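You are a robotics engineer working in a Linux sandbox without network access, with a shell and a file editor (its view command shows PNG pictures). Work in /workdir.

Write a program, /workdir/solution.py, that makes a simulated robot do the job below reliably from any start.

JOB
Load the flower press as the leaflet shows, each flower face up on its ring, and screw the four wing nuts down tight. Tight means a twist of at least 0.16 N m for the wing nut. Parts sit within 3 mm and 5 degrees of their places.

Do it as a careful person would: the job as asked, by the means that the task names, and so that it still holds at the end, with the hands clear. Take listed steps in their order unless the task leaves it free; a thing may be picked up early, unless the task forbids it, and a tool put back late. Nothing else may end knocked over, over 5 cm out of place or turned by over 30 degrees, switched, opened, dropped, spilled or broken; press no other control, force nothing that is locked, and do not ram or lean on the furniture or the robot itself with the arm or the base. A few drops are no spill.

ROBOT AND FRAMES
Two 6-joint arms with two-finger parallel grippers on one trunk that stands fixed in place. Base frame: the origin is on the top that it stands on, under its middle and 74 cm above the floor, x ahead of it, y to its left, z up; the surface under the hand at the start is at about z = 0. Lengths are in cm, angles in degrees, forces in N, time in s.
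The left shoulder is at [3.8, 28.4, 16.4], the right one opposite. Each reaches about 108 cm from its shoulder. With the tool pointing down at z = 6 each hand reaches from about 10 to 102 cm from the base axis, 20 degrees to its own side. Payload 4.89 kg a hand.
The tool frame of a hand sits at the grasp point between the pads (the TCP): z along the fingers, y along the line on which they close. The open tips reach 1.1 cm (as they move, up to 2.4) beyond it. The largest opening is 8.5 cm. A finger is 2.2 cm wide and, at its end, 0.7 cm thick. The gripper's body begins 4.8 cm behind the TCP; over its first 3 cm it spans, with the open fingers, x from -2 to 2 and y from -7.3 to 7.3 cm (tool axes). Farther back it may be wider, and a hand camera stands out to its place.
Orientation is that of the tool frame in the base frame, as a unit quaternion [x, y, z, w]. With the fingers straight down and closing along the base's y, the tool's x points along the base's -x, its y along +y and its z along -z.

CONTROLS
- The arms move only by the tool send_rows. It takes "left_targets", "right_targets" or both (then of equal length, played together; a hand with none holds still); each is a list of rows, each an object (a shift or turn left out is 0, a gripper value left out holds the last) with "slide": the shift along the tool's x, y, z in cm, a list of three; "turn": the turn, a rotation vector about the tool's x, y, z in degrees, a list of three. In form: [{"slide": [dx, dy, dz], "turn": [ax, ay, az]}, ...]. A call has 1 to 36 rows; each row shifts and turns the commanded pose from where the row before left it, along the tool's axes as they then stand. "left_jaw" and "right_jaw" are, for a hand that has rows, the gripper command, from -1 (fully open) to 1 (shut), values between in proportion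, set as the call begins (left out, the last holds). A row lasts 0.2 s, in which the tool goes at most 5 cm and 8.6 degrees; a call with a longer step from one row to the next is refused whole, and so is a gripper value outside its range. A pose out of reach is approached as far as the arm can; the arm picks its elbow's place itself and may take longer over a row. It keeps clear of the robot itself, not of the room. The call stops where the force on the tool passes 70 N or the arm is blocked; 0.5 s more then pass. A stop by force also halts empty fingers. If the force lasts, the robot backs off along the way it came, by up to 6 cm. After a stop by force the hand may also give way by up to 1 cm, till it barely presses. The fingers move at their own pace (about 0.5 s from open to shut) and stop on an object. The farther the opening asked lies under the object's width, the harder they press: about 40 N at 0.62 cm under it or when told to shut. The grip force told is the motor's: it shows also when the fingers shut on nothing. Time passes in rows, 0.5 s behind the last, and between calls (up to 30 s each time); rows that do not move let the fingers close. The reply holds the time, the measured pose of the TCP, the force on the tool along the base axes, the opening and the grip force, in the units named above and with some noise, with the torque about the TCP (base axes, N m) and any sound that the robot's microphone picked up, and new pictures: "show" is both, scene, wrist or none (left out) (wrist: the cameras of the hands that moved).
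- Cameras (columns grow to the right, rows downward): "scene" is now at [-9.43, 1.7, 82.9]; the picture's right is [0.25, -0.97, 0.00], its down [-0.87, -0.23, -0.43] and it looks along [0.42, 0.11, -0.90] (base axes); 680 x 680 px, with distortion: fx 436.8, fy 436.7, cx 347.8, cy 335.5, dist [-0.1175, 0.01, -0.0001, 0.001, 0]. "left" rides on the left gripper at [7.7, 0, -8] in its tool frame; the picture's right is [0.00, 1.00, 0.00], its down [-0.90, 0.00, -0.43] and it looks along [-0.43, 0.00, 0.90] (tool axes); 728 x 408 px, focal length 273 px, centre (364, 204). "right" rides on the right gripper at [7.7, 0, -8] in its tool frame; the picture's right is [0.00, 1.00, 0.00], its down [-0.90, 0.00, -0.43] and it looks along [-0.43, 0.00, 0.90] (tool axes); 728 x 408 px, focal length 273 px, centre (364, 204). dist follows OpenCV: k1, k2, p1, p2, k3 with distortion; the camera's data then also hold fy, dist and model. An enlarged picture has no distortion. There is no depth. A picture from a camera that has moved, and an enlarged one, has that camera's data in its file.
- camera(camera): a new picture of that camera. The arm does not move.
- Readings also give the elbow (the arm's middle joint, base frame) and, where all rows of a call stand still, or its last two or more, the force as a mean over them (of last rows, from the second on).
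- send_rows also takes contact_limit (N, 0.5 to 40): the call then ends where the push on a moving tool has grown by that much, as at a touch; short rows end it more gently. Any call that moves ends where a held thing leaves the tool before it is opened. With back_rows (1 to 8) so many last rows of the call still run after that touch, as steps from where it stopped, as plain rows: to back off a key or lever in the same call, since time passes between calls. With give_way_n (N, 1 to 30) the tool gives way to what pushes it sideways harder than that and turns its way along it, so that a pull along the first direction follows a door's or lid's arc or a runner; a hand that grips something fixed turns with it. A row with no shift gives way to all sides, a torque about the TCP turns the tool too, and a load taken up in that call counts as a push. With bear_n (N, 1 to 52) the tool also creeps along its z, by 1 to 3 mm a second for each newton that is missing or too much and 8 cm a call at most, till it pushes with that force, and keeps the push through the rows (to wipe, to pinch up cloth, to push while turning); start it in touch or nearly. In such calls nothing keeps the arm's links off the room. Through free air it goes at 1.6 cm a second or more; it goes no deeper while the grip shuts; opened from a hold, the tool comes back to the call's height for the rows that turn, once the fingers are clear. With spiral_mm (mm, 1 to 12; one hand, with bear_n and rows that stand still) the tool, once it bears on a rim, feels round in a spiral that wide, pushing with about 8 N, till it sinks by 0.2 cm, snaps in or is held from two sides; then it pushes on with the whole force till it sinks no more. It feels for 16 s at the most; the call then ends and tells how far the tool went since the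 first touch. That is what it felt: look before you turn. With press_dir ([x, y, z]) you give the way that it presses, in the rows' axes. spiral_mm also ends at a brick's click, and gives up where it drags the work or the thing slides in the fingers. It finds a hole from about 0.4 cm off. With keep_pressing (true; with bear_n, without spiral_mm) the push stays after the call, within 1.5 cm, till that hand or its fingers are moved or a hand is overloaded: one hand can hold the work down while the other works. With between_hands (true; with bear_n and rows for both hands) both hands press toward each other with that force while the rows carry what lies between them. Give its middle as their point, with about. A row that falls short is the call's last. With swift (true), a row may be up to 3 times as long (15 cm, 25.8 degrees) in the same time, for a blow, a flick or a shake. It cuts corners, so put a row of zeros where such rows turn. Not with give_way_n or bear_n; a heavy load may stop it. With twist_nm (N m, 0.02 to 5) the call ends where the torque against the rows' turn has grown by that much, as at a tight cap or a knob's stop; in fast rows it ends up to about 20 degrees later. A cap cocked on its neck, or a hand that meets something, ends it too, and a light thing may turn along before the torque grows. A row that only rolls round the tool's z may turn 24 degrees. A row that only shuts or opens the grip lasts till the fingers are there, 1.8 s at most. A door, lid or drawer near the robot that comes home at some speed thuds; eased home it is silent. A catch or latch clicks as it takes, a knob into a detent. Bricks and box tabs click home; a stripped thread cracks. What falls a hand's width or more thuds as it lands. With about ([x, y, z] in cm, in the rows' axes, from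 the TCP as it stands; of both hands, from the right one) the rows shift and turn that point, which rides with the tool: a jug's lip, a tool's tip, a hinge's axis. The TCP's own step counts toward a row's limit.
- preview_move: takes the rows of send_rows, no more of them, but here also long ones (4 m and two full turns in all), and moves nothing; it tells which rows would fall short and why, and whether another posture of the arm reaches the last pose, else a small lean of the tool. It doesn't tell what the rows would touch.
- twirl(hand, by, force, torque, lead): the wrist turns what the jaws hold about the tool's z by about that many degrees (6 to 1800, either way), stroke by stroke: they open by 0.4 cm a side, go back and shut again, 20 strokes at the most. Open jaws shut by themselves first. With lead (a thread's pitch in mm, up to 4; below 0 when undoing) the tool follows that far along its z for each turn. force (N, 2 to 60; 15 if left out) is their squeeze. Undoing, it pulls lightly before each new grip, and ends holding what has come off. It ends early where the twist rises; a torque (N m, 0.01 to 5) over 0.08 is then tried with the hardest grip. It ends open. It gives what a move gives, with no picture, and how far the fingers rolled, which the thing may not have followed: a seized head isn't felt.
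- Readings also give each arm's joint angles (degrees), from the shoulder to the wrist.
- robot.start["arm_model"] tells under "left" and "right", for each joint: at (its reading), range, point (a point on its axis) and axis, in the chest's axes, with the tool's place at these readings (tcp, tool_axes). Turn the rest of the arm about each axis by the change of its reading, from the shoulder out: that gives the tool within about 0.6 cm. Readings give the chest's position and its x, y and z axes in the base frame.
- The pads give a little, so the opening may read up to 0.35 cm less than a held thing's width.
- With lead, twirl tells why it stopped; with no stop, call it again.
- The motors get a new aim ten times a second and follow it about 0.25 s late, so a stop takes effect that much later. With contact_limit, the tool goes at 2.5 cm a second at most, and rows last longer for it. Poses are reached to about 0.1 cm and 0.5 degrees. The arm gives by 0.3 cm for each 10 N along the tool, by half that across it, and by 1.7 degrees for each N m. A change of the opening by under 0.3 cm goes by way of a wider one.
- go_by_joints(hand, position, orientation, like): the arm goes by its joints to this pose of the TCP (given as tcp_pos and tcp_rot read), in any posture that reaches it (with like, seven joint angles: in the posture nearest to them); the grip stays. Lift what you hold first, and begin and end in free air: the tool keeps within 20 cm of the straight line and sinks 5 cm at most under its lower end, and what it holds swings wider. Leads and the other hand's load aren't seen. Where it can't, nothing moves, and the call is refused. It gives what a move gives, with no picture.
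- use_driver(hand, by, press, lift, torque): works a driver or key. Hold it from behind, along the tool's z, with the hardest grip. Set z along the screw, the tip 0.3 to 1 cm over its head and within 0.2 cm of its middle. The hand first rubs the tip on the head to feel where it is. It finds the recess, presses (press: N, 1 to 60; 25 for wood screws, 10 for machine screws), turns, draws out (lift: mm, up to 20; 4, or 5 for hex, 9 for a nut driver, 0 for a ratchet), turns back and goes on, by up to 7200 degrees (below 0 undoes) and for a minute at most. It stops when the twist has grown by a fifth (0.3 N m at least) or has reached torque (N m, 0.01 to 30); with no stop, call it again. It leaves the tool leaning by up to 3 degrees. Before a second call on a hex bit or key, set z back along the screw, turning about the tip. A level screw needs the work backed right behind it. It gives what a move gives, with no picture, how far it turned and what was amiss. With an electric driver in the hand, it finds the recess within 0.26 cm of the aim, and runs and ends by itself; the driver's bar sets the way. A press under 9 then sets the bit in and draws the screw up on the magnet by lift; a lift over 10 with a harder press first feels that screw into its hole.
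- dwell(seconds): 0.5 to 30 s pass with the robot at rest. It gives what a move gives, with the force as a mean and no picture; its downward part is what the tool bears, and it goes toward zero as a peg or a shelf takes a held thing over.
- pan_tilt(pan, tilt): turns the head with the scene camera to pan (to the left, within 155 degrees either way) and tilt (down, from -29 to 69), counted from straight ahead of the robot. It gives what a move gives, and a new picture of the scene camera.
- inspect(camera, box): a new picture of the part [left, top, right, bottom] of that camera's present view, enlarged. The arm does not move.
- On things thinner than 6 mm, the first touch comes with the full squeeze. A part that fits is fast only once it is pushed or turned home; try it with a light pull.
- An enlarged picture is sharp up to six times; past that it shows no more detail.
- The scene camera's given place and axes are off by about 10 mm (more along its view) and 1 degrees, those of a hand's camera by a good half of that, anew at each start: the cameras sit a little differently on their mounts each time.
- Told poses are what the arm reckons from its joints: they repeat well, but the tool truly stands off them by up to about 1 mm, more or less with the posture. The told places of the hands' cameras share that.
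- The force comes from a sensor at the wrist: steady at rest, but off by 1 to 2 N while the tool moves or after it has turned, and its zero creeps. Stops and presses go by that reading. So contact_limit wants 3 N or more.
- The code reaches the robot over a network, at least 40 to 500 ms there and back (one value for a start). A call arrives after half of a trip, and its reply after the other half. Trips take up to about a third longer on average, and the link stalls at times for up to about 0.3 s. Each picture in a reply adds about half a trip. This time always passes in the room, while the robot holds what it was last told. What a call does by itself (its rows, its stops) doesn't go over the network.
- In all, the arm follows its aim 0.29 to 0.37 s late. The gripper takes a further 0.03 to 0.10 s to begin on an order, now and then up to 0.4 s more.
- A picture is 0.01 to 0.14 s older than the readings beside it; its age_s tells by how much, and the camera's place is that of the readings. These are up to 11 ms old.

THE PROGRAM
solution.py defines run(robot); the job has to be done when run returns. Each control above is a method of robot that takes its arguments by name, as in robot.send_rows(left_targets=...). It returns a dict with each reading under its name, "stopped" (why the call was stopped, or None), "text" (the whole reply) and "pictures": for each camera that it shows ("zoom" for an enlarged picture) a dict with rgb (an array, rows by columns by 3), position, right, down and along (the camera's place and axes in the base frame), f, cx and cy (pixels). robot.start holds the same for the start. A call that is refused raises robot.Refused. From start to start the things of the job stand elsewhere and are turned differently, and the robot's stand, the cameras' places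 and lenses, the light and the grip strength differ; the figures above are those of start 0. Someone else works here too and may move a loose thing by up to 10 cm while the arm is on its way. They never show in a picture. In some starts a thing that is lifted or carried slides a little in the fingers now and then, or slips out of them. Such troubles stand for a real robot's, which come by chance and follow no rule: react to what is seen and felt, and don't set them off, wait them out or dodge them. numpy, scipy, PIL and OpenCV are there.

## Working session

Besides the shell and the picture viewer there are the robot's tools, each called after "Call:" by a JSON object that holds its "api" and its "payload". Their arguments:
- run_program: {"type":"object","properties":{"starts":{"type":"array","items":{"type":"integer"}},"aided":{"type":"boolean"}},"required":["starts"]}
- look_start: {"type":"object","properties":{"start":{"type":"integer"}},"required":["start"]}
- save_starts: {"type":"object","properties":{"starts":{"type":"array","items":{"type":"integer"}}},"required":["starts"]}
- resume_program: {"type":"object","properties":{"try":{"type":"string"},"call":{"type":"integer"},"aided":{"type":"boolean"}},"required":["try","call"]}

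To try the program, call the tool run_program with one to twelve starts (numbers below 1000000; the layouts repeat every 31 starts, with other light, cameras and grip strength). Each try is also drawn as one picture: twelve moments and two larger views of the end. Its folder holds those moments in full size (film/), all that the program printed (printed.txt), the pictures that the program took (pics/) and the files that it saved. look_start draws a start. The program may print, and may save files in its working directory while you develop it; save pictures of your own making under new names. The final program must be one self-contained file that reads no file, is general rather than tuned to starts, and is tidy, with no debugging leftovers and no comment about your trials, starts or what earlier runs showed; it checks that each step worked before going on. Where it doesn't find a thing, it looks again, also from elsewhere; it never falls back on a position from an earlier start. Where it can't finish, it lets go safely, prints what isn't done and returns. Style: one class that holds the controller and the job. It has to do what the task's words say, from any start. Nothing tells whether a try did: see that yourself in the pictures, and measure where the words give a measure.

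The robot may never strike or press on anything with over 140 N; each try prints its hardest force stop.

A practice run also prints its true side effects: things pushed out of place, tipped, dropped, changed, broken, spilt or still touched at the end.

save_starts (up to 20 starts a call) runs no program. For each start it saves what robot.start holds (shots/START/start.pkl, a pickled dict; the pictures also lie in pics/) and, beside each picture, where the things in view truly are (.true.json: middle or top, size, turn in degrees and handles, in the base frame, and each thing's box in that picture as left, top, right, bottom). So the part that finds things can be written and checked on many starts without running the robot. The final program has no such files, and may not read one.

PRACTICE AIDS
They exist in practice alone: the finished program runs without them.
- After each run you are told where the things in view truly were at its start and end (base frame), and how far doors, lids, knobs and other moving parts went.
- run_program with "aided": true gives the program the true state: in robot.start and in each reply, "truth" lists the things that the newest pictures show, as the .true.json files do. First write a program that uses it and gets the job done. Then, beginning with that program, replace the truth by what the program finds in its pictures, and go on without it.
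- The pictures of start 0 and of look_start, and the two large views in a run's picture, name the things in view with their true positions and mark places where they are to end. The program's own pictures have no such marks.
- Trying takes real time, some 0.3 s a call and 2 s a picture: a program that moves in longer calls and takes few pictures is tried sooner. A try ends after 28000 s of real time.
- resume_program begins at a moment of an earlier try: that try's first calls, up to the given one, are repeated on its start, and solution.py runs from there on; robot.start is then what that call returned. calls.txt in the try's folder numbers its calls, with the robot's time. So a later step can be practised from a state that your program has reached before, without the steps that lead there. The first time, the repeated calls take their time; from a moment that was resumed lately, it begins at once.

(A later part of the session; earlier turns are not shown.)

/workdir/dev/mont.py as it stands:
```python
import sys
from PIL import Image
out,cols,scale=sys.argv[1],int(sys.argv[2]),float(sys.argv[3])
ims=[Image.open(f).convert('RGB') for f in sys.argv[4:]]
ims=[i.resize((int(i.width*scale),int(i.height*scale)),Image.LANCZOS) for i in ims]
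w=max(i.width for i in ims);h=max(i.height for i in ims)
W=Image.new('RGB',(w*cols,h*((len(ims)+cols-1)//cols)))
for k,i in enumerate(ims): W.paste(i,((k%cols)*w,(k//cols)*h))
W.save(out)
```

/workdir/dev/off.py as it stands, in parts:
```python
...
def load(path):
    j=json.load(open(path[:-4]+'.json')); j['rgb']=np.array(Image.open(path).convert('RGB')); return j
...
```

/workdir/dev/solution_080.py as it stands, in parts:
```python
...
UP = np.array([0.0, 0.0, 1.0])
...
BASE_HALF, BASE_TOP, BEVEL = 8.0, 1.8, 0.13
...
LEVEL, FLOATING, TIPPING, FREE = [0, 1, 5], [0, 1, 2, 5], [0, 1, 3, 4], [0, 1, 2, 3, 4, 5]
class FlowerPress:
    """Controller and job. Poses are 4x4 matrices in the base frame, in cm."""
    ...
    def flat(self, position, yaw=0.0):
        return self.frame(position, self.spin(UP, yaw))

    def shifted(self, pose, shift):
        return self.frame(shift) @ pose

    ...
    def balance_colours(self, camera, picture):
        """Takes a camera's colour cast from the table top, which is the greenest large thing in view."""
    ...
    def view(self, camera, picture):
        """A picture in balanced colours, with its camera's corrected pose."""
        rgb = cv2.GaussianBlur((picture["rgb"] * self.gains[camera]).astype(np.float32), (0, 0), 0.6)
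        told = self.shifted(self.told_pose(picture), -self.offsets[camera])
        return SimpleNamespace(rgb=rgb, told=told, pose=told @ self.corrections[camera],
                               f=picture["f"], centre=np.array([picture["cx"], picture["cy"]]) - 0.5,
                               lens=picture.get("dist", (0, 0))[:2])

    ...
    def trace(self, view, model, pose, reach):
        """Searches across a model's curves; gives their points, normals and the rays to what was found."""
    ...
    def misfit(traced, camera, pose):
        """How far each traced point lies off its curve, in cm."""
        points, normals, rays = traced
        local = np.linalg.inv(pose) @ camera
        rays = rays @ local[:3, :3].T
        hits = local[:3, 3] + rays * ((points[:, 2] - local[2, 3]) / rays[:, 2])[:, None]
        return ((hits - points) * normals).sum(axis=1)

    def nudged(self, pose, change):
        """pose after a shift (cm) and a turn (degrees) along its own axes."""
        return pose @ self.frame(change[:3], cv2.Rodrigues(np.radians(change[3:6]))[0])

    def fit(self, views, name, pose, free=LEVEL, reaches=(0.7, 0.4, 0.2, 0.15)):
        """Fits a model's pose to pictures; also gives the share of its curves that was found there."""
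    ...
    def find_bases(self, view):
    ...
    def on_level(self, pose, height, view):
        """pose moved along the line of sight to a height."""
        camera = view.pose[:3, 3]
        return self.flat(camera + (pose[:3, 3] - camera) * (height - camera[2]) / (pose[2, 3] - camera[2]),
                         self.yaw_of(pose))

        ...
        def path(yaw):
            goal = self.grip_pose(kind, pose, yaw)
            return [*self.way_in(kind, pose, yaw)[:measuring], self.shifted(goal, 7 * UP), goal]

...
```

Call:
{"api": "run_program", "payload": {"starts": [1050,1039,1029,1032,1023,1028,1036,1042,1044,1051]}}

```text
start 1050: the program ran to its end; ended at 1684 s after 1353 calls; force stops 0; side effects: none; picture: runs/080_start1050/film.png
truly, at the start (base frame, cm): blotter pad middle [13.3, 21.7, 2.9], turned -99.0 degrees; blotter pad middle [21.8, 44.0, 2.9], turned -91.0 degrees; blotter pad middle [50.9, 31.6, 2.9], turned -99.0 degrees; daisy head middle [39.8, 9.4, 2.3], turned -91.0 degrees; daisy head middle [39.7, 2.2, 2.3], turned -91.0 degrees; daisy head middle [39.7, -5.0, 2.3], turned -91.0 degrees; daisy head middle [39.6, -12.2, 2.3], turned -91.0 degrees; gerbera head middle [39.5, -20.2, 2.3], turned -91.0 degrees; press top board middle [24.7, -9.6, 4.6], turned -105.0 degrees; washer middle [9.3, -25.0, 1.9], turned -98.0 degrees; washer middle [14.3, -25.7, 1.9], turned -98.0 degrees; washer middle [19.2, -26.4, 1.9], turned -98.0 degrees; washer middle [24.2, -27.1, 1.9], turned -98.0 degrees; wing nut middle [35.2, -26.9, 1.0], turned 172.0 degrees; wing nut middle [23.4, -42.3, 1.0], turned -148.0 degrees; wing nut middle [36.2, -40.1, 1.0], turned -130.0 degrees
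truly, at the end (base frame, cm): blotter pad middle [25.6, 8.0, 2.1], turned -90.0 degrees; blotter pad middle [25.4, 8.0, 3.3], turned -90.0 degrees; blotter pad middle [25.5, 8.0, 4.5], turned 90.0 degrees; daisy head middle [22.6, 5.1, 2.7], turned -167.0 degrees; press top board middle [25.6, 8.0, 7.0], turned -90.0 degrees; washer middle [19.3, 14.2, 6.2], turned -154.0 degrees; washer middle [31.7, 1.8, 6.2], turned -147.0 degrees; washer middle [19.3, 1.8, 6.2], turned -161.0 degrees; washer middle [31.7, 14.2, 6.2], turned -136.0 degrees; wing nut middle [31.7, 14.2, 7.3], turned 138.0 degrees; wing nut middle [19.3, 14.2, 7.3], turned -150.0 degrees; wing nut middle [19.3, 1.8, 7.3], turned -99.0 degrees; wing nut middle [31.7, 1.8, 7.3], turned 61.0 degrees; rest block middle [21.8, 44.0, 1.3], turned -91.0 degrees; clay plant pot middle [58.0, 60.0, 7.0], turned -90.0 degrees; rest block middle [50.9, 31.6, 1.3], turned -99.0 degrees
The press is loaded and its four wing nuts are tight.

start 1039: the program ran to its end; ended at 1797 s after 1356 calls; force stops 0; side effects: none; picture: runs/080_start1039/film.png
truly, at the start (base frame, cm): blotter pad middle [27.3, 30.8, 2.9], turned -87.0 degrees; blotter pad middle [25.2, 56.2, 2.9], turned -79.0 degrees; blotter pad middle [49.0, 42.3, 2.9], turned -101.0 degrees; daisy head middle [44.1, 28.7, 2.3], turned -88.0 degrees; daisy head middle [44.4, 21.5, 2.3], turned -88.0 degrees; daisy head middle [44.7, 14.3, 2.3], turned -88.0 degrees; daisy head middle [45.0, 7.1, 2.3], turned -88.0 degrees; gerbera head middle [45.3, -0.9, 2.3], turned -88.0 degrees; press top board middle [31.1, -5.7, 4.6], turned -93.0 degrees; washer middle [22.9, -20.5, 1.9], turned -88.0 degrees; washer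 middle [27.8, -20.3, 1.9], turned -88.0 degrees; washer middle [32.8, -20.2, 1.9], turned -88.0 degrees; washer middle [37.8, -20.0, 1.9], turned -88.0 degrees; wing nut middle [47.5, -33.5, 1.0], turned -109.0 degrees; wing nut middle [45.0, -22.8, 1.0], turned -72.0 degrees; wing nut middle [10.3, -23.3, 1.0], turned 151.0 degrees
truly, at the end (base frame, cm): blotter pad middle [30.5, 13.0, 3.3], turned -90.0 degrees; blotter pad middle [30.5, 13.0, 2.1], turned 180.0 degrees; blotter pad middle [30.5, 13.1, 4.5], turned 0.0 degrees; daisy head middle [27.5, 15.9, 2.7], turned -102.0 degrees; daisy head middle [27.6, 10.1, 2.7], turned 168.0 degrees; daisy head middle [33.4, 10.0, 2.7], turned -73.0 degrees; press top board middle [30.5, 12.9, 7.0], turned -90.0 degrees; washer middle [24.3, 19.2, 6.2], turned -16.0 degrees; washer middle [36.7, 6.8, 6.2], turned -32.0 degrees; washer middle [24.3, 6.8, 6.2], turned -20.0 degrees; washer middle [36.7, 19.2, 6.2], turned -26.0 degrees; wing nut middle [24.3, 6.8, 7.3], turned -102.0 degrees; wing nut middle [36.7, 19.2, 7.3], turned -106.0 degrees; wing nut middle [36.7, 6.8, 7.3], turned 137.0 degrees; wing nut middle [24.3, 19.2, 7.3], turned -97.0 degrees; rest block middle [49.0, 42.3, 1.3], turned -101.0 degrees
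Trying again: a nut is not where it was
The press is loaded and its four wing nuts are tight.

start 1029: the program ran to its end; ended at 1604 s after 1316 calls; force stops 0; side effects: none; picture: runs/080_start1029/film.png
truly, at the start (base frame, cm): blotter pad middle [17.1, 21.0, 2.9], turned -98.0 degrees; blotter pad middle [22.1, 45.5, 2.9], turned -96.0 degrees; blotter pad middle [43.6, 34.2, 2.9], turned -63.0 degrees; daisy head middle [46.9, 15.3, 2.3], turned -90.0 degrees; daisy head middle [46.9, 8.1, 2.3], turned -90.0 degrees; daisy head middle [46.9, 0.9, 2.3], turned -90.0 degrees; daisy head middle [46.9, -6.3, 2.3], turned -90.0 degrees; gerbera head middle [46.9, -14.3, 2.3], turned -90.0 degrees; press top board middle [21.7, -15.2, 4.6], turned -86.0 degrees; washer middle [21.1, -31.3, 1.9], turned -89.0 degrees; washer middle [26.1, -31.3, 1.9], turned -89.0 degrees; washer middle [31.1, -31.2, 1.9], turned -89.0 degrees; washer middle [36.1, -31.1, 1.9], turned -89.0 degrees; wing nut middle [47.7, -22.7, 1.0], turned 89.0 degrees; wing nut middle [43.2, -32.1, 1.0], turned 103.0 degrees; wing nut middle [51.6, -42.4, 1.0], turned 68.0 degrees
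truly, at the end (base frame, cm): blotter pad middle [30.7, 3.0, 2.1], turned -90.0 degrees; blotter pad middle [30.4, 3.0, 4.5], turned -90.0 degrees; blotter pad middle [30.5, 3.0, 3.3], turned -90.0 degrees; daisy head middle [27.7, 5.9, 2.7], turned -105.0 degrees; daisy head middle [27.7, 0.0, 2.7], turned 166.0 degrees; press top board middle [30.4, 3.0, 7.0], turned -90.0 degrees; washer middle [24.2, 9.2, 6.2], turned -150.0 degrees; washer middle [36.6, -3.2, 6.2], turned -146.0 degrees; washer middle [24.4, -3.2, 6.2], turned -25.0 degrees; washer middle [36.7, 9.2, 6.2], turned -30.0 degrees; wing nut middle [36.7, 9.2, 7.3], turned 145.0 degrees; wing nut middle [36.7, -3.2, 7.3], turned 60.0 degrees; wing nut middle [24.3, 9.2, 7.3], turned 81.0 degrees; wing nut middle [24.3, -3.2, 7.3], turned -108.0 degrees; rest block middle [43.6, 34.2, 1.3], turned -63.0 degrees; parts board middle [28.6, -34.0, 0.9], turned -89.0 degrees
The press is loaded and its four wing nuts are tight.

start 1032: the program ran to its end; ended at 1777 s after 1374 calls; force stops 0; side effects: none; picture: runs/080_start1032/film.png
truly, at the start (base frame, cm): blotter pad middle [22.6, 27.9, 2.9], turned -83.0 degrees; blotter pad middle [21.5, 50.7, 2.9], turned -73.0 degrees; blotter pad middle [44.1, 36.6, 2.9], turned -58.0 degrees; daisy head middle [44.5, 21.2, 2.3], turned -90.0 degrees; daisy head middle [44.4, 14.0, 2.3], turned -90.0 degrees; daisy head middle [44.4, 6.8, 2.3], turned -90.0 degrees; daisy head middle [44.4, -0.4, 2.3], turned -90.0 degrees; gerbera head middle [44.4, -8.4, 2.3], turned -90.0 degrees; press top board middle [20.6, -11.6, 4.6], turned -72.0 degrees; washer middle [25.4, -28.1, 1.9], turned -92.0 degrees; washer middle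 [30.4, -28.3, 1.9], turned -92.0 degrees; washer middle [35.4, -28.5, 1.9], turned -92.0 degrees; washer middle [40.3, -28.7, 1.9], turned -92.0 degrees; wing nut middle [46.8, -37.0, 1.0], turned 167.0 degrees; wing nut middle [34.4, -6.0, 1.0], turned -166.0 degrees; wing nut middle [38.7, -19.4, 1.0], turned -21.0 degrees
truly, at the end (base frame, cm): blotter pad middle [30.4, 8.0, 4.5], turned -90.0 degrees; blotter pad middle [30.5, 8.0, 2.1], turned -90.0 degrees; blotter pad middle [30.5, 8.0, 3.3], turned -90.0 degrees; daisy head middle [27.5, 11.0, 2.7], turned -104.0 degrees; daisy head middle [33.4, 10.8, 2.7], turned 166.0 degrees; press top board middle [30.5, 7.9, 7.0], turned -90.0 degrees; washer middle [24.2, 14.2, 6.2], turned -146.0 degrees; washer middle [36.7, 1.8, 6.2], turned -35.0 degrees; washer middle [24.3, 1.8, 6.2], turned -23.0 degrees; washer middle [36.7, 14.2, 6.2], turned -28.0 degrees; wing nut middle [36.7, 1.8, 7.3], turned -116.0 degrees; wing nut middle [24.3, 14.2, 7.3], turned -73.0 degrees; wing nut middle [36.7, 14.2, 7.3], turned -37.0 degrees; wing nut middle [24.3, 1.8, 7.3], turned -59.0 degrees; rest block middle [44.1, 36.6, 1.3], turned -58.0 degrees; parts board middle [32.7, -31.2, 0.9], turned -92.0 degrees
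The press is loaded and its four wing nuts are tight.

start 1023: the program ran to its end; ended at 1818 s after 1426 calls; force stops 0; side effects: none; picture: runs/080_start1023/film.png
truly, at the start (base frame, cm): blotter pad middle [25.0, 32.4, 2.9], turned -75.0 degrees; blotter pad middle [25.8, 52.3, 2.9], turned -108.0 degrees; blotter pad middle [48.2, 42.5, 2.9], turned -101.0 degrees; daisy head middle [46.7, 19.1, 2.3], turned -91.0 degrees; daisy head middle [46.5, 11.9, 2.3], turned -91.0 degrees; daisy head middle [46.4, 4.7, 2.3], turned -91.0 degrees; daisy head middle [46.2, -2.5, 2.3], turned -91.0 degrees; gerbera head middle [46.1, -10.5, 2.3], turned -91.0 degrees; press top board middle [24.1, -7.6, 4.6], turned -68.0 degrees; washer middle [25.0, -22.2, 1.9], turned -90.0 degrees; washer middle [30.0, -22.2, 1.9], turned -90.0 degrees; washer middle [35.0, -22.2, 1.9], turned -90.0 degrees; washer middle [40.0, -22.2, 1.9], turned -90.0 degrees; wing nut middle [43.5, -34.9, 1.0], turned 174.0 degrees; wing nut middle [53.5, -26.6, 1.0], turned -13.0 degrees; wing nut middle [10.9, -22.8, 1.0], turned 160.0 degrees
truly, at the end (base frame, cm): blotter pad middle [30.6, 13.0, 4.5], turned -90.0 degrees; blotter pad middle [30.7, 13.0, 2.1], turned 180.0 degrees; blotter pad middle [30.4, 13.0, 3.3], turned 0.0 degrees; daisy head middle [33.5, 15.9, 2.7], turned -15.0 degrees; press top board middle [30.6, 13.0, 7.0], turned -90.0 degrees; washer middle [36.7, 6.9, 6.2], turned -32.0 degrees; washer middle [36.8, 19.2, 6.2], turned -26.0 degrees; washer middle [24.3, 19.2, 6.2], turned 39.0 degrees; wing nut middle [36.7, 19.2, 7.3], turned -105.0 degrees; wing nut middle [24.3, 6.8, 7.3], turned 70.0 degrees; wing nut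 middle [24.3, 19.2, 7.3], turned 135.0 degrees; wing nut middle [36.7, 6.8, 7.3], turned -124.0 degrees; rest block middle [48.2, 42.5, 1.3], turned -101.0 degrees; rest block middle [25.8, 52.3, 1.3], turned -108.0 degrees; rest block middle [25.0, 32.4, 1.3], turned -75.0 degrees; parts board middle [32.5, -25.0, 0.9], turned -90.0 degrees
Trying again: the washer did not come along
The press is loaded and its four wing nuts are tight.

start 1028: the program ran to its end; ended at 1662 s after 1453 calls; force stops 0; side effects: none; picture: runs/080_start1028/film.png
truly, at the start (base frame, cm): blotter pad middle [15.4, 21.7, 2.9], turned -102.0 degrees; blotter pad middle [25.7, 46.0, 2.9], turned -118.0 degrees; blotter pad middle [53.2, 28.7, 2.9], turned -83.0 degrees; daisy head middle [46.0, 13.8, 2.3], turned -90.0 degrees; daisy head middle [46.0, 6.6, 2.3], turned -90.0 degrees; daisy head middle [46.0, -0.6, 2.3], turned -90.0 degrees; daisy head middle [46.0, -7.8, 2.3], turned -90.0 degrees; gerbera head middle [46.0, -15.8, 2.3], turned -90.0 degrees; press top board middle [32.2, -13.5, 4.6], turned -101.0 degrees; washer middle [28.7, -31.7, 1.9], turned -93.0 degrees; washer middle [33.7, -32.0, 1.9], turned -93.0 degrees; washer middle [38.7, -32.2, 1.9], turned -93.0 degrees; washer middle [43.7, -32.4, 1.9], turned -93.0 degrees; wing nut middle [42.4, -38.4, 1.8], turned -129.0 degrees; wing nut middle [18.8, 0.4, 1.0], turned 38.0 degrees; wing nut middle [11.2, -17.4, 1.0], turned -125.0 degrees
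truly, at the end (base frame, cm): blotter pad middle [30.5, 3.0, 2.1], turned -90.0 degrees; blotter pad middle [30.4, 3.0, 3.3], turned -90.0 degrees; blotter pad middle [30.5, 3.0, 4.5], turned 180.0 degrees; daisy head middle [27.7, 0.1, 2.7], turned 167.0 degrees; daisy head middle [27.5, 6.0, 2.7], turned -76.0 degrees; press top board middle [30.4, 2.9, 7.0], turned -90.0 degrees; washer middle [24.3, 9.2, 6.2], turned 29.0 degrees; washer middle [24.3, -3.2, 6.2], turned -25.0 degrees; washer middle [36.7, 9.1, 6.2], turned -31.0 degrees; washer middle [36.7, -3.2, 6.2], turned -39.0 degrees; wing nut middle [24.3, -3.2, 7.3], turned -104.0 degrees; wing nut middle [24.3, 9.2, 7.3], turned 70.0 degrees; wing nut middle [36.7, -3.2, 7.3], turned -47.0 degrees; wing nut middle [36.7, 9.2, 7.3], turned 70.0 degrees; rest block middle [25.7, 46.0, 1.3], turned -118.0 degrees; parts board middle [36.0, -34.9, 0.9], turned -93.0 degrees
Trying again: the washer did not come along
The press is loaded and its four wing nuts are tight.

start 1036: the program ran to its end; ended at 1874 s after 1378 calls; force stops 0; side effects: none; picture: runs/080_start1036/film.png
truly, at the start (base frame, cm): blotter pad middle [16.0, 20.0, 2.9], turned -78.0 degrees; blotter pad middle [38.1, 50.7, 2.9], turned -90.0 degrees; blotter pad middle [50.6, 33.1, 2.9], turned -83.0 degrees; daisy head middle [43.7, 19.3, 2.3], turned -83.0 degrees; daisy head middle [44.7, 12.2, 2.3], turned -83.0 degrees; daisy head middle [45.6, 5.0, 2.3], turned -83.0 degrees; daisy head middle [46.5, -2.1, 2.3], turned -83.0 degrees; gerbera head middle [47.5, -10.0, 2.3], turned -83.0 degrees; press top board middle [29.9, -11.7, 4.6], turned -87.0 degrees; washer middle [19.9, -30.2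, 1.9], turned -102.0 degrees; washer middle [24.7, -31.3, 1.9], turned -102.0 degrees; washer middle [29.6, -32.3, 1.9], turned -102.0 degrees; washer middle [34.5, -33.4, 1.9], turned -102.0 degrees; wing nut middle [50.1, -27.2, 1.0], turned 49.0 degrees; wing nut middle [8.9, -5.5, 1.0], turned -88.0 degrees; wing nut middle [37.7, -23.7, 1.0], turned -166.0 degrees
truly, at the end (base frame, cm): blotter pad middle [30.7, 8.0, 2.1], turned 0.0 degrees; blotter pad middle [30.5, 7.9, 4.5], turned -90.0 degrees; blotter pad middle [30.5, 8.3, 3.3], turned -90.0 degrees; daisy head middle [33.6, 11.0, 2.7], turned 171.0 degrees; daisy head middle [33.5, 5.1, 2.7], turned -99.0 degrees; press top board middle [30.5, 8.0, 7.0], turned -90.0 degrees; washer middle [24.3, 14.2, 6.2], turned -146.0 degrees; washer middle [36.7, 1.9, 6.2], turned -142.0 degrees; washer middle [24.3, 1.8, 6.2], turned -23.0 degrees; wing nut middle [24.3, 1.8, 7.3], turned 72.0 degrees; wing nut middle [24.3, 14.2, 7.3], turned -104.0 degrees; wing nut middle [36.7, 14.2, 7.3], turned 146.0 degrees; wing nut middle [36.7, 1.8, 7.3], turned 61.0 degrees; rest block middle [38.1, 50.7, 1.3], turned -90.0 degrees; parts board middle [26.6, -34.5, 0.9], turned -102.0 degrees; rest block middle [50.6, 33.1, 1.3], turned -83.0 degrees
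The press is loaded and its four wing nuts are tight.

start 1042: the program ran to its end; ended at 1814 s after 1359 calls; force stops 0; side effects: none; picture: runs/080_start1042/film.png
truly, at the start (base frame, cm): blotter pad middle [21.4, 29.0, 2.9], turned -90.0 degrees; blotter pad middle [36.1, 56.3, 2.9], turned -90.0 degrees; blotter pad middle [48.8, 39.3, 2.9], turned -93.0 degrees; daisy head middle [44.4, 27.2, 2.3], turned -91.0 degrees; daisy head middle [44.3, 20.0, 2.3], turned -91.0 degrees; daisy head middle [44.2, 12.8, 2.3], turned -91.0 degrees; daisy head middle [44.1, 5.6, 2.3], turned -91.0 degrees; gerbera head middle [44.1, -2.4, 2.3], turned -91.0 degrees; press top board middle [30.4, -6.1, 4.6], turned -80.0 degrees; washer middle [25.8, -22.0, 1.9], turned -86.0 degrees; washer middle [30.8, -21.7, 1.9], turned -86.0 degrees; washer middle [35.8, -21.3, 1.9], turned -86.0 degrees; washer middle [40.8, -20.9, 1.9], turned -86.0 degrees; wing nut middle [17.5, -14.3, 1.0], turned 4.0 degrees; wing nut middle [12.4, -26.2, 1.0], turned 71.0 degrees; wing nut middle [14.2, -31.7, 1.0], turned -38.0 degrees
truly, at the end (base frame, cm): blotter pad middle [30.5, 13.0, 2.1], turned -90.0 degrees; blotter pad middle [30.5, 13.0, 3.3], turned -89.0 degrees; blotter pad middle [30.5, 13.0, 4.5], turned 0.0 degrees; daisy head middle [27.7, 15.9, 2.7], turned -15.0 degrees; daisy head middle [33.5, 10.1, 2.7], turned -15.0 degrees; daisy head middle [33.4, 15.9, 2.7], turned -104.0 degrees; press top board middle [30.5, 13.0, 7.0], turned -90.0 degrees; washer middle [24.3, 19.2, 6.2], turned -17.0 degrees; washer middle [36.7, 6.8, 6.2], turned -27.0 degrees; washer middle [36.7, 19.1, 6.2], turned -19.0 degrees; wing nut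 middle [36.7, 19.2, 7.3], turned 17.0 degrees; wing nut middle [36.7, 6.8, 7.3], turned 69.0 degrees; wing nut middle [24.3, 19.2, 7.3], turned 139.0 degrees; wing nut middle [24.3, 6.8, 7.3], turned 71.0 degrees; rest block middle [36.1, 56.3, 1.3], turned -90.0 degrees; rest block middle [48.8, 39.3, 1.3], turned -93.0 degrees
Trying again: a nut is not where it was
The press is loaded and its four wing nuts are tight.

start 1044: the program ran to its end; ended at 1991 s after 1444 calls; force stops 0; side effects: none; picture: runs/080_start1044/film.png
truly, at the start (base frame, cm): blotter pad middle [25.5, 31.3, 2.9], turned -75.0 degrees; blotter pad middle [33.5, 55.0, 2.9], turned -94.0 degrees; blotter pad middle [53.3, 38.2, 2.9], turned -80.0 degrees; daisy head middle [44.3, 20.3, 2.3], turned -93.0 degrees; daisy head middle [44.0, 13.1, 2.3], turned -93.0 degrees; daisy head middle [43.7, 5.9, 2.3], turned -93.0 degrees; daisy head middle [43.3, -1.3, 2.3], turned -93.0 degrees; gerbera head middle [43.0, -9.3, 2.3], turned -93.0 degrees; press top board middle [28.8, -4.7, 4.6], turned -98.0 degrees; washer middle [18.7, -20.3, 1.9], turned -89.0 degrees; washer middle [23.7, -20.2, 1.9], turned -89.0 degrees; washer middle [28.7, -20.1, 1.9], turned -89.0 degrees; washer middle [33.7, -19.9, 1.9], turned -89.0 degrees; wing nut middle [7.7, -3.8, 1.0], turned -2.0 degrees; wing nut middle [55.2, -30.6, 1.0], turned -55.0 degrees; wing nut middle [13.7, -27.6, 1.0], turned 51.0 degrees
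truly, at the end (base frame, cm): blotter pad middle [30.8, 13.0, 2.1], turned -90.0 degrees; blotter pad middle [30.5, 13.0, 3.3], turned -90.0 degrees; blotter pad middle [30.4, 13.1, 4.5], turned 90.0 degrees; press top board middle [30.6, 13.1, 7.0], turned -90.0 degrees; washer middle [24.3, 19.2, 6.2], turned -16.0 degrees; washer middle [36.7, 6.8, 6.2], turned -32.0 degrees; washer middle [24.3, 6.8, 6.2], turned -20.0 degrees; washer middle [36.7, 19.2, 6.2], turned -27.0 degrees; wing nut middle [24.3, 19.2, 7.3], turned 81.0 degrees; wing nut middle [36.7, 19.2, 7.3], turned -110.0 degrees; wing nut middle [36.7, 6.8, 7.3], turned 56.0 degrees; wing nut middle [24.3, 6.8, 7.3], turned 116.0 degrees; rest block middle [33.5, 55.0, 1.3], turned -94.0 degrees; rest block middle [25.5, 31.3, 1.3], turned -75.0 degrees; rest block middle [53.3, 38.2, 1.3], turned -80.0 degrees
Trying again: a nut is out of reach
Trying again: the way to a nut is blocked
The press is loaded and its four wing nuts are tight.

start 1051: the program ran to its end; ended at 1656 s after 1305 calls; force stops 0; side effects: none; picture: runs/080_start1051/film.png
truly, at the start (base frame, cm): blotter pad middle [18.8, 7.3, 2.9], turned -88.0 degrees; blotter pad middle [23.6, 27.7, 2.9], turned -77.0 degrees; blotter pad middle [47.1, 22.8, 2.9], turned -109.0 degrees; daisy head middle [44.5, 8.7, 2.3], turned -93.0 degrees; daisy head middle [44.2, 1.6, 2.3], turned -93.0 degrees; daisy head middle [43.8, -5.6, 2.3], turned -93.0 degrees; daisy head middle [43.5, -12.8, 2.3], turned -93.0 degrees; gerbera head middle [43.1, -20.8, 2.3], turned -93.0 degrees; press top board middle [29.9, -28.6, 4.6], turned -87.0 degrees; washer middle [30.4, -41.3, 1.9], turned -91.0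 degrees; washer middle [35.4, -41.4, 1.9], turned -91.0 degrees; wing nut middle [11.2, -23.9, 1.0], turned 58.0 degrees; wing nut middle [56.8, -53.6, 1.0], turned -23.0 degrees; wing nut middle [47.4, -33.7, 1.0], turned 39.0 degrees; wing nut middle [30.9, -56.4, 1.0], turned 46.0 degrees; leaflet middle [61.8, -19.2, 13.3], turned -88.0 degrees
truly, at the end (base frame, cm): blotter pad middle [30.5, -7.0, 2.1], turned -90.0 degrees; blotter pad middle [30.4, -7.0, 3.3], turned -90.0 degrees; blotter pad middle [30.5, -7.0, 4.5], turned 0.0 degrees; daisy head middle [27.6, -4.2, 2.7], turned -18.0 degrees; daisy head middle [27.6, -10.0, 2.7], turned -107.0 degrees; daisy head middle [33.3, -4.2, 2.7], turned -107.0 degrees; press top board middle [30.6, -7.0, 7.0], turned -90.0 degrees; washer middle [24.3, -0.8, 6.2], turned 23.0 degrees; washer middle [36.7, -13.1, 6.2], turned -152.0 degrees; washer middle [24.3, -13.2, 6.2], turned 19.0 degrees; washer middle [36.7, -0.8, 6.2], turned -37.0 degrees; wing nut middle [24.3, -0.8, 7.3], turned -62.0 degrees; wing nut middle [24.3, -13.2, 7.3], turned 65.0 degrees; wing nut middle [36.7, -0.8, 7.3], turned -51.0 degrees; wing nut middle [36.7, -13.2, 7.3], turned 50.0 degrees; parts board middle [27.8, -44.1, 0.9], turned -91.0 degrees
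Trying again: the way to a nut is blocked
The press is loaded and its four wing nuts are tight.
```

```bash
cd /workdir && cmp solution.py dev/solution_080.py && cmp solution.py runs/080_start1050/solution.py && echo same; ls runs/080_start1044 runs/080_start1044/film; python3 - <<'E'
from PIL import Image
import glob
ims=[]
for d in sorted(glob.glob('/workdir/runs/080_start*')):
    im=Image.open(d+'/film.png').convert('RGB'); ims.append(im.crop((120,600,520,1000)))
M=Image.new('RGB',(400*4,400*3))
for i,im in enumerate(ims): M.paste(im,(400*(i%4),400*(i//4)))
M.save('/tmp/m.png')
E
for n in 1036 1044; do ls runs/080_start$n/pics | grep png | sort -n | sed -n 20,75p | tr '\n' ' '; echo; done
```

```text
same
runs/080_start1044:
calls.txt
film
film.png
pics
printed.txt
solution.py

runs/080_start1044/film:
00_0s.png
01_55s.png
02_108s.png
03_185s.png
04_287s.png
05_457s.png
06_703s.png
07_874s.png
08_1075s.png
09_1322s.png
10_1629s.png
11_1991s.png
086_zoom.png 091_zoom.png 095_zoom.png 100_zoom.png 105_left.png 110_left.png 114_left.png 118_zoom.png 123_zoom.png 132_zoom.png 136_zoom.png 142_zoom.png 146_zoom.png 150_zoom.png 154_zoom.png 165_zoom.png 171_zoom.png 183_zoom.png 187_zoom.png 190_zoom.png 199_zoom.png 204_zoom.png 216_zoom.png 221_zoom.png 224_zoom.png 233_zoom.png 238_zoom.png 250_zoom.png 254_zoom.png 257_zoom.png 266_zoom.png 271_zoom.png 283_zoom.png 287_zoom.png 296_zoom.png 299_zoom.png 305_zoom.png 309_zoom.png 313_zoom.png 316_zoom.png 328_zoom.png 334_zoom.png 345_zoom.png 351_zoom.png 359_zoom.png 363_zoom.png 368_zoom.png 374_zoom.png 377_zoom.png 384_zoom.png 388_zoom.png 397_zoom.png 403_zoom.png 406_zoom.png 416_zoom.png 420_zoom.png 
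086_zoom.png 091_zoom.png 095_zoom.png 100_zoom.png 105_left.png 110_left.png 114_left.png 118_zoom.png 123_zoom.png 132_zoom.png 136_zoom.png 142_zoom.png 146_zoom.png 151_zoom.png 154_zoom.png 163_zoom.png 168_zoom.png 177_zoom.png 182_zoom.png 185_zoom.png 194_zoom.png 199_zoom.png 211_zoom.png 215_zoom.png 219_zoom.png 228_zoom.png 234_zoom.png 245_zoom.png 250_zoom.png 253_zoom.png 264_zoom.png 269_zoom.png 281_zoom.png 287_zoom.png 295_zoom.png 299_zoom.png 304_zoom.png 310_zoom.png 314_zoom.png 317_zoom.png 328_zoom.png 333_zoom.png 344_zoom.png 352_zoom.png 362_zoom.png 365_zoom.png 370_zoom.png 377_zoom.png 380_zoom.png 387_zoom.png 391_zoom.png 402_zoom.png 410_zoom.png 414_zoom.png 417_zoom.png 426_zoom.png 
```

View /tmp/m.png

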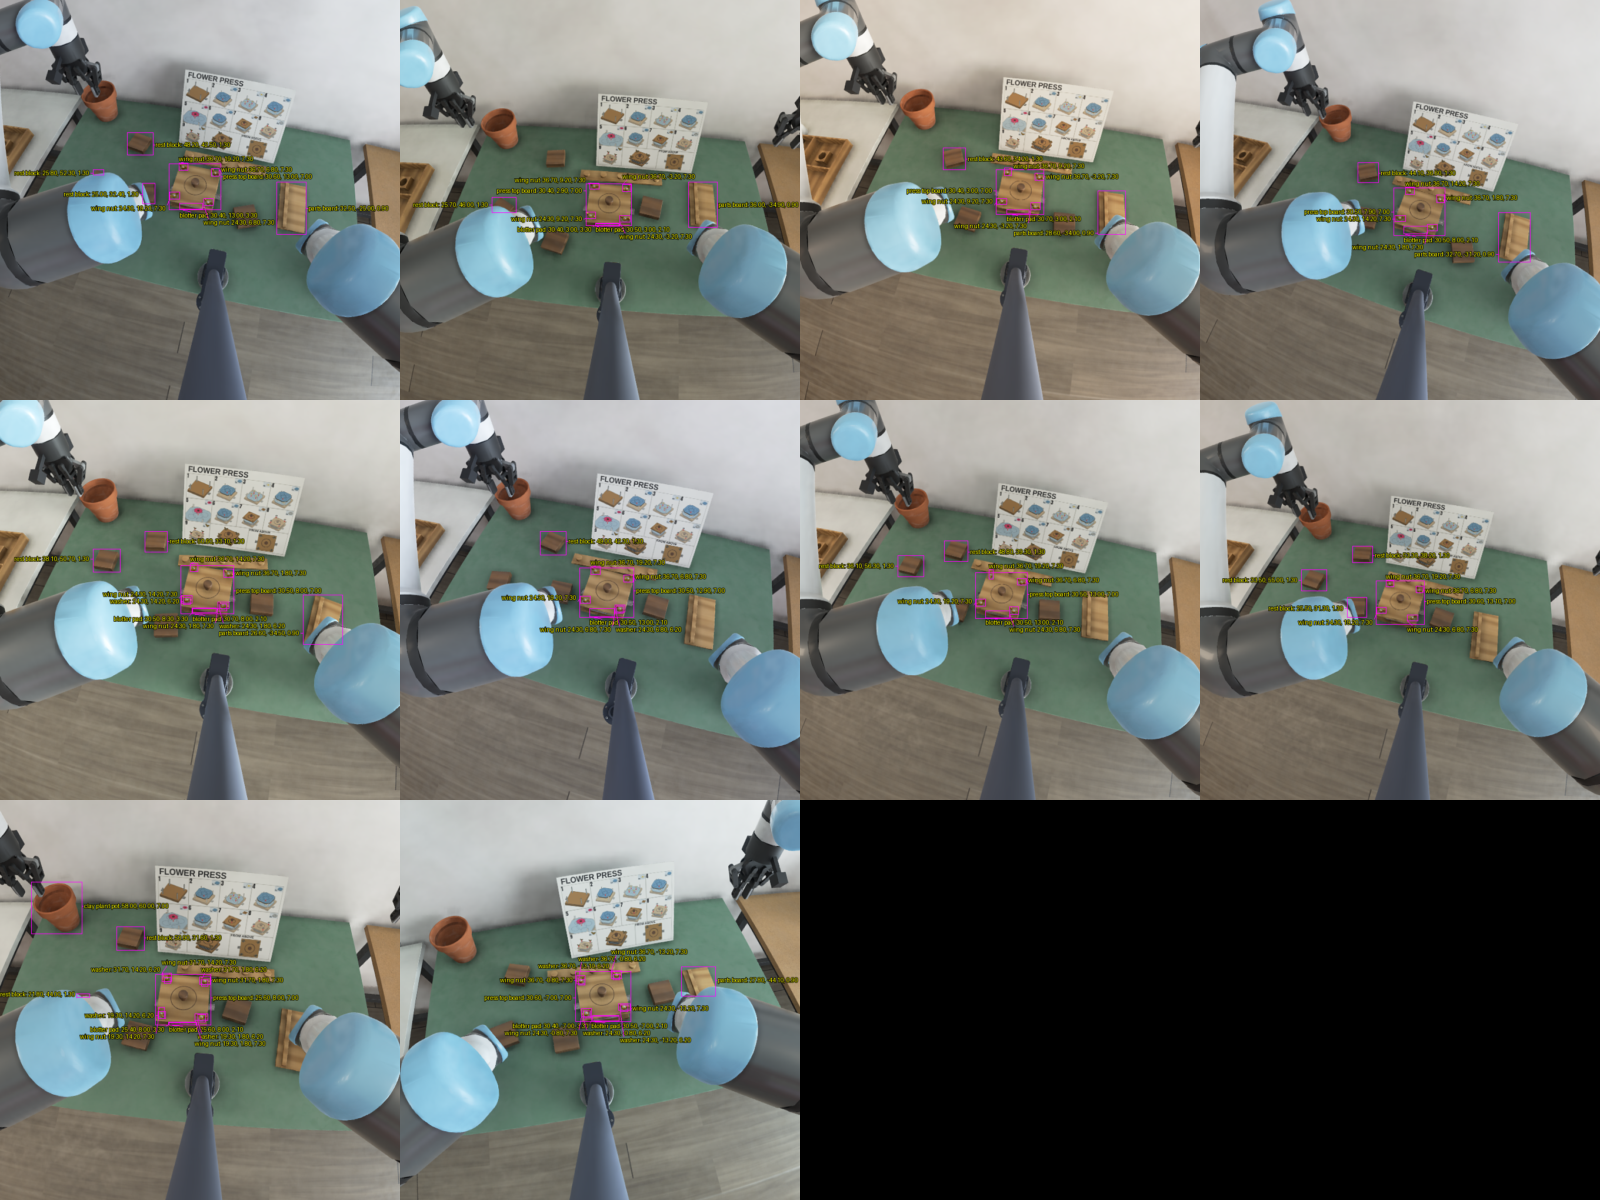

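```bash
cd /workdir && sed -n 548,600p solution.py; sed -n 670,760p solution.py; A=runs/080_start1044/pics; B=runs/080_start1036/pics; python3 dev/mont.py /tmp/m.png 4 0.55 $A/142_zoom.png $A/146_zoom.png $A/177_zoom.png $A/281_zoom.png $B/305_zoom.png $B/309_zoom.png $B/313_zoom.png $B/345_zoom.png; cat $A/146_zoom.json
```

```text
    # ------------------------------------------------------------ pictures

    @staticmethod
    def colours(rgb):
        """Lightness, redness and blueness, all as logarithms."""
        logs = np.log(rgb + 3)
        return logs.mean(axis=-1), logs[..., 0] - logs[..., 1], logs[..., 2] - logs[..., 1]

    def balance_colours(self, camera, picture):
        """Takes a camera's colour cast from the table top, which is the greenest large thing in view."""
        light, red, blue = self.colours(cv2.GaussianBlur(picture["rgb"].astype(np.float32), (0, 0), 2.0))
        tints = np.stack([red, blue], axis=-1)[light >= min(3.6, np.median(light))]
        colour = np.median(tints[tints.sum(axis=1) <= np.percentile(tints.sum(axis=1), 10)], axis=0)
        for _ in range(2):
            distances = np.linalg.norm(tints - colour, axis=1)
            colour = np.median(tints[distances <= distances.min() + 0.1], axis=0)
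        self.gains[camera] = np.exp(np.insert(TABLE_COLOUR - colour, 1, 0))

    def told_pose(self, picture):
        axes = np.array([picture["right"], picture["down"], picture["along"]]).T
        return self.frame(picture["position"], Rotation.from_matrix(axes).as_matrix())

    def view(self, camera, picture):
        """A picture in balanced colours, with its camera's corrected pose."""
        rgb = cv2.GaussianBlur((picture["rgb"] * self.gains[camera]).astype(np.float32), (0, 0), 0.6)
        told = self.shifted(self.told_pose(picture), -self.offsets[camera])
        return SimpleNamespace(rgb=rgb, told=told, pose=told @ self.corrections[camera],
                               f=picture["f"], centre=np.array([picture["cx"], picture["cy"]]) - 0.5,
                               lens=picture.get("dist", (0, 0))[:2])

    def look(self, camera):
        self.whole[camera] = self.view(camera, self.call("camera", camera=camera)["pictures"][camera])
        return self.whole[camera]

    def zoom(self, camera, middle, radius):
        """An enlarged picture of what lies within radius of a point."""
        whole = self.whole[camera]
        whole.pose = (whole.told if camera == "scene" else self.pose(camera) @ self.mounts[camera]) @ self.corrections[camera]
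        size = np.array(whole.rgb.shape[1::-1])
        depth = self.apply(np.linalg.inv(whole.pose), middle)[2]
        half = size / size[1] * np.clip(whole.f * radius / depth, size[1] / 12, size[1] / 2)
        centre = np.clip(self.project(whole, middle), half, size - half)
        box = [int(round(value)) for value in (*(centre - half), *(centre + half))]
        return self.view(camera, self.call("inspect", camera=camera, box=box)["pictures"]["zoom"])

    def project(self, view, points):
        local = self.apply(np.linalg.inv(view.pose), points)
        plane = local[..., :2] / np.maximum(local[..., 2:], 1e-3)
        square = np.minimum((plane ** 2).sum(axis=-1, keepdims=True), 2.5)
        return view.f * plane * (1 + view.lens[0] * square + view.lens[1] * square ** 2) + view.centre

    def sample(self, view, points):
        """The colours at a 2-D array of places; nan outside the picture."""
    # ------------------------------------------------------- model fitting

    @staticmethod
    def circles(centres, radius, mix, depth=None, count=36):
        """Model curve: a dark line, or with depth the rim of a part that thick (of a hole, if radius < 0).

        mix weighs red, green and blue so that the sum rises from the part to what lies behind it.
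        """
        angles = np.linspace(0, 2 * np.pi, count, endpoint=False)
        normals = np.c_[np.cos(angles), np.sin(angles), np.zeros(count)]
        points = np.vstack([np.asarray(centre, float) + radius * normals for centre in centres])
        return SimpleNamespace(points=points, normals=np.tile(normals, (len(centres), 1)), mix=mix, depth=depth)

    def square(self, half, mix, depth):
        side = np.c_[np.full(20, half), np.linspace(0.8 - half, half - 0.8, 20), np.full(20, -BEVEL)]
        turns = [self.spin(UP, 90 * k).T for k in range(4)]
        return SimpleNamespace(points=np.vstack([side @ turn for turn in turns]), mix=mix, depth=depth,
                               normals=np.vstack([np.tile(turn[0], (20, 1)) for turn in turns]))

    def make_models(self):
        """Curves that each part shows, in the frame of the middle of its upper face."""
        corners = np.c_[CORNERS, np.zeros(4)]
        return {
            "pad": [self.circles(corners * RING_OFFSET, RING_RADIUS, LIGHTER),
                    self.circles([ORIGIN], MIDDLE_RING_RADIUS, LIGHTER)],
            "board": [self.circles([ORIGIN], BOARD_RING_RADIUS, LIGHTER, count=72),
                      self.square(BOARD_HALF, GREENER, BOARD_THICK - 2 * BEVEL)],
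            "base": [self.square(BASE_HALF, GREENER, BASE_TOP - 2 * BEVEL)],
            "daisy": [self.circles([ORIGIN], 0.54, (0, 0, 1), 0)],
            "gerbera": [self.circles([ORIGIN], 0.73, (1, -1, 0), 0)],
            **{name: [self.circles([ORIGIN], WASHER_RADIUS, mix, 0, 48), self.circles([ORIGIN], -WASHER_HOLE, mix, 0, 24)]
               for name, mix in (("washer", (0, 0, -1)), ("dark washer", (1, 0, -1)))},
        }

    def trace(self, view, model, pose, reach):
        """Searches across a model's curves; gives their points, normals and the rays to what was found."""
        steps = np.linspace(-reach, reach, 41)
        step, found = steps[1] - steps[0], [np.zeros((0, 3, 3))]
        camera = self.apply(np.linalg.inv(pose), view.pose[:3, 3])
        pixel = np.linalg.norm(camera) / view.f
        for curve in model:
            side_shows = ((camera - curve.points) * curve.normals).sum(axis=1) > 0
            points = curve.points - np.outer(side_shows, UP * (curve.depth or 0))
            profiles = self.sample(view, self.apply(
                pose, points[:, None] + steps[:, None] * curve.normals[:, None])) @ np.array(curve.mix, float)
            seen = np.isfinite(profiles).all(axis=1)
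            if not seen.any():
                continue
            order, blur = (2, max(0.05, pixel)) if curve.depth is None else (1, pixel)
            sigma = max(1.0, blur / step)
            response = ndimage.gaussian_filter1d(profiles[seen], sigma, axis=1, order=order, mode="nearest") * sigma ** order
            best = response[:, 1:-1].argmax(axis=1) + 1
            before, peak, after = (response[np.arange(len(best)), best + k] for k in (-1, 0, 1))
            offset = steps[best] + step * np.clip((before - after) / np.minimum(
                2 * (before - 2 * peak + after), -1e-9), -1, 1)
            points, normals = points[seen], curve.normals[seen]
            rays = self.apply(np.linalg.inv(view.pose) @ pose, points + offset[:, None] * normals)
            found.append(np.stack([points, normals, rays], axis=1)[peak > max(0.3 * np.percentile(peak, 70), 3.0)])
        return np.vstack(found).transpose(1, 0, 2)

    @staticmethod
    def misfit(traced, camera, pose):
        """How far each traced point lies off its curve, in cm."""
        points, normals, rays = traced
        local = np.linalg.inv(pose) @ camera
        rays = rays @ local[:3, :3].T
        hits = local[:3, 3] + rays * ((points[:, 2] - local[2, 3]) / rays[:, 2])[:, None]
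        return ((hits - points) * normals).sum(axis=1)

    def nudged(self, pose, change):
        """pose after a shift (cm) and a turn (degrees) along its own axes."""
        return pose @ self.frame(change[:3], cv2.Rodrigues(np.radians(change[3:6]))[0])

    def fit(self, views, name, pose, free=LEVEL, reaches=(0.7, 0.4, 0.2, 0.15)):
        """Fits a model's pose to pictures; also gives the share of its curves that was found there."""
        model, free = self.models[name], np.eye(6)[free]
        for reach in reaches:
            traces = [self.trace(view, model, pose, reach) for view in views]
            if sum(len(traced[0]) for traced in traces) < 12:
                return pose, 0.0

            def errors(change):
                moved = self.nudged(pose, change @ free)
                return np.concatenate([self.misfit(traced, view.pose, moved) for traced, view in zip(traces, views)])

            solved = least_squares(errors, np.zeros(len(free)), loss="cauchy", f_scale=reach / 6, max_nfev=25)
            pose = self.nudged(pose, solved.x @ free)
        total = len(views) * sum(len(curve.points) for curve in model)
        return pose, (np.abs(solved.fun) < reaches[-1] / 3).sum() / total

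    # ------------------------------------------------------------- finders
{"position": [29.98, 12.68, 32.74], "right": [1.0, -0.0001, -0.0037], "down": [0.0009, -0.9677, 0.2523], "along": [-0.0036, -0.2523, -0.9677], "f": 494.7, "cx": 364.9, "cy": 333.7, "age_s": 0.124}
```

View /tmp/m.png

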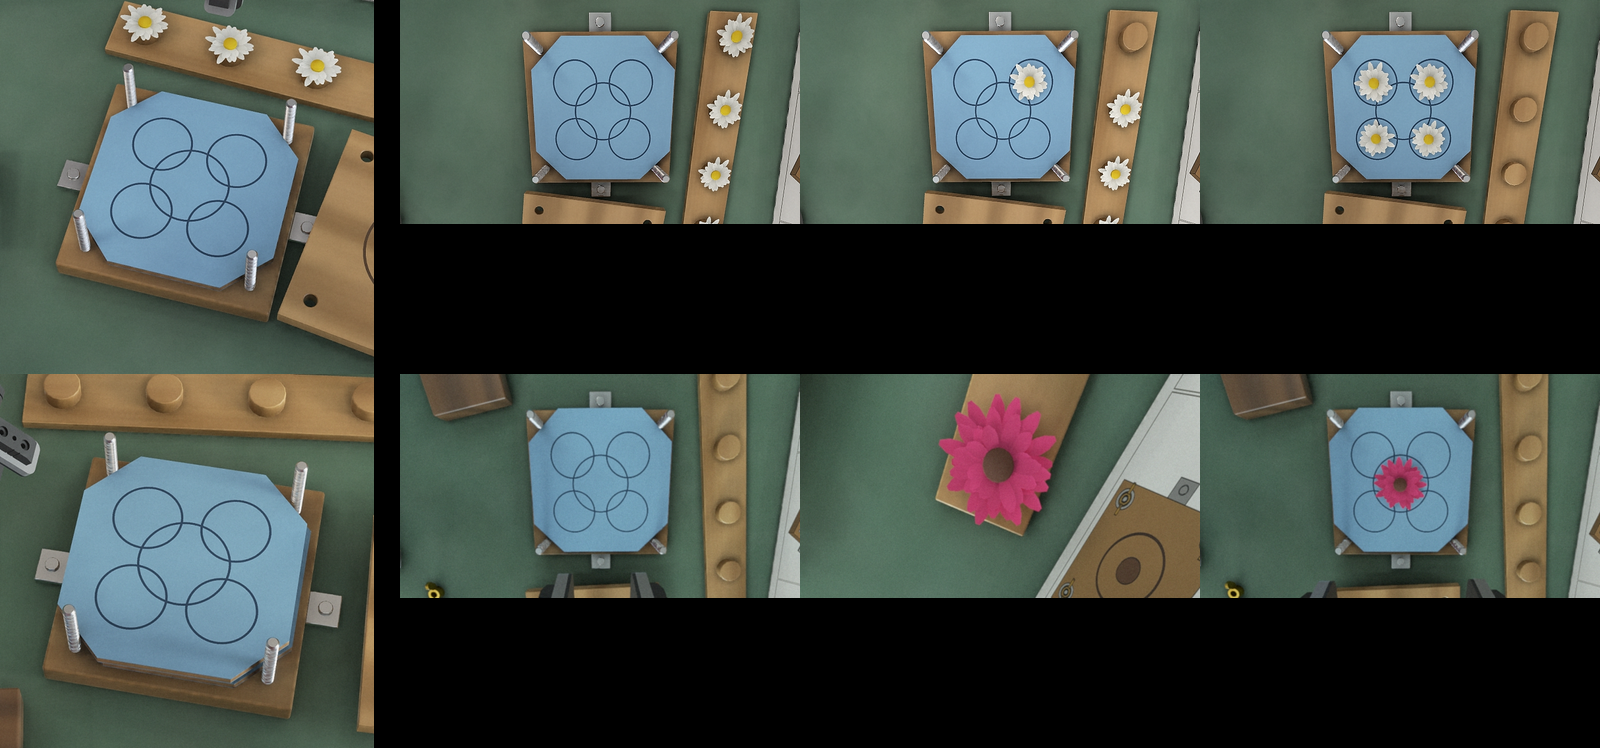

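```bash
cd /workdir && cat > /tmp/meas.py <<'E'
import sys,glob,pickle,json,os
from PIL import Image
exec(open('/workdir/dev/solution_080.py').read())
np.set_printoptions(precision=3,suppress=True)
def pic(f):
    d=json.load(open(f[:-3]+'json')); d['rgb']=np.array(Image.open(f).convert('RGB')); return d
st=pickle.load(open('/workdir/shots/0/start.pkl','rb'))
runs={1044:((30.5,13),{2.5:'146 177 211 245 281'}),1036:((30.5,8),{2.5:'146 183',3.7:'309 345'}),1023:((30.5,13),{2.5:'146'}),1029:((30.5,3),{2.5:'146'})}
for n,(c,todo) in runs.items():
    P=f'/workdir/runs/080_start{n}/pics/'
    s=FlowerPress(SimpleNamespace(start=st,Refused=Exception))
    s.balance_colours('left',pic(P+'000_left.png'))
    files=sorted(glob.glob(P+'*.png'),key=lambda f:int(os.path.basename(f).split('_')[0]))
    num=lambda f:int(os.path.basename(f).split('_')[0])
    lo=max(num(f) for f in files if f.endswith('right.png') and num(f)<80); hi=min(num(f) for f in files if f.endswith('left.png') and num(f)>lo)
    press=s.flat((*c,BASE_TOP),0); views=[];traces=[]
    for f in files:
        if lo<num(f)<hi:
            v=s.view('left',pic(f))
            for b in s.find_bases(v)[:1]:
                b,share=s.fit([v],'base',b,FREE,(0.4,0.2,0.15))
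                if share>0.5: views.append(v); traces.append(s.trace(v,s.models['base'],b,0.15)); press=s.on_level(b,BASE_TOP,v)
    def errors(ch):
        co,po=s.nudged(np.eye(4),ch[:6]),s.nudged(press,ch[6:]@np.eye(6)[LEVEL])
        return np.concatenate([s.misfit(t,v.told@co,po) for t,v in zip(traces,views)]+[ch[:6]*0.01])
    ch=np.zeros(9)
    for sc in (0.5,0.05): ch=least_squares(errors,ch,loss='soft_l1',f_scale=sc).x
    s.corrections['left']=s.nudged(np.eye(4),ch[:6]); press=s.nudged(press,ch[6:]@np.eye(6)[LEVEL])
    print(n,len(views),'press',press[:3,3])
    for z,names in todo.items():
        for k in names.split():
            if not os.path.exists(P+k+'_zoom.png'): continue
            v=s.view('left',pic(P+k+'_zoom.png'))
            pad,share=s.fit([v],'pad',s.shifted(press,(z-BASE_TOP)*UP),LEVEL)
            pad2,_=s.fit([v],'pad',pad,FLOATING,(0.2,0.15))
            base,sh=s.fit([v],'base',press,LEVEL,(0.15,0.15))
            print('  ',k,'share %.2f'%share,'vs calibrated press',(pad-press)[:2,3],'floating',(pad2-press)[:3,3],'vs base in same picture',(pad-base)[:2,3],'%.2f'%sh)
E
timeout 120 python3 /tmp/meas.py
```

```text
1044 8 press [30.355 12.932  1.8  ]
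   146 share 0.99 vs calibrated press [ 0.267 -0.008] floating [ 0.27  -0.006  0.592] vs base in same picture [ 0.27  -0.002] 0.84
   177 share 0.96 vs calibrated press [ 0.266 -0.003] floating [ 0.268 -0.001  0.587] vs base in same picture [0.27  0.004] 0.85
   211 share 0.92 vs calibrated press [ 0.275 -0.021] floating [ 0.276 -0.02   0.627] vs base in same picture [ 0.273 -0.008] 0.84
   245 share 0.91 vs calibrated press [ 0.269 -0.017] floating [ 0.271 -0.015  0.61 ] vs base in same picture [ 0.273 -0.005] 0.85
   281 share 0.88 vs calibrated press [ 0.272 -0.001] floating [0.275 0.001 0.592] vs base in same picture [ 0.263 -0.001] 0.85
1036 8 press [30.485  7.943  1.8  ]
   146 share 1.00 vs calibrated press [ 0.276 -0.036] floating [ 0.274 -0.033  0.535] vs base in same picture [ 0.241 -0.042] 0.85
   183 share 0.98 vs calibrated press [ 0.248 -0.011] floating [ 0.246 -0.008  0.554] vs base in same picture [ 0.242 -0.033] 0.85
   309 share 1.00 vs calibrated press [0.005 0.249] floating [0.008 0.254 1.741] vs base in same picture [-0.011  0.242] 0.55
   345 share 0.86 vs calibrated press [0.009 0.253] floating [0.012 0.259 1.721] vs base in same picture [-0.016  0.249] 0.55
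1023 8 press [30.565 12.945  1.8  ]
   146 share 1.00 vs calibrated press [ 0.25 -0.02] floating [ 0.254 -0.023  0.548] vs base in same picture [ 0.244 -0.019] 0.85
1029 8 press [30.527  2.926  1.8  ]
   146 share 1.00 vs calibrated press [ 0.246 -0.033] floating [ 0.248 -0.032  0.596] vs base in same picture [ 0.236 -0.032] 0.85
```

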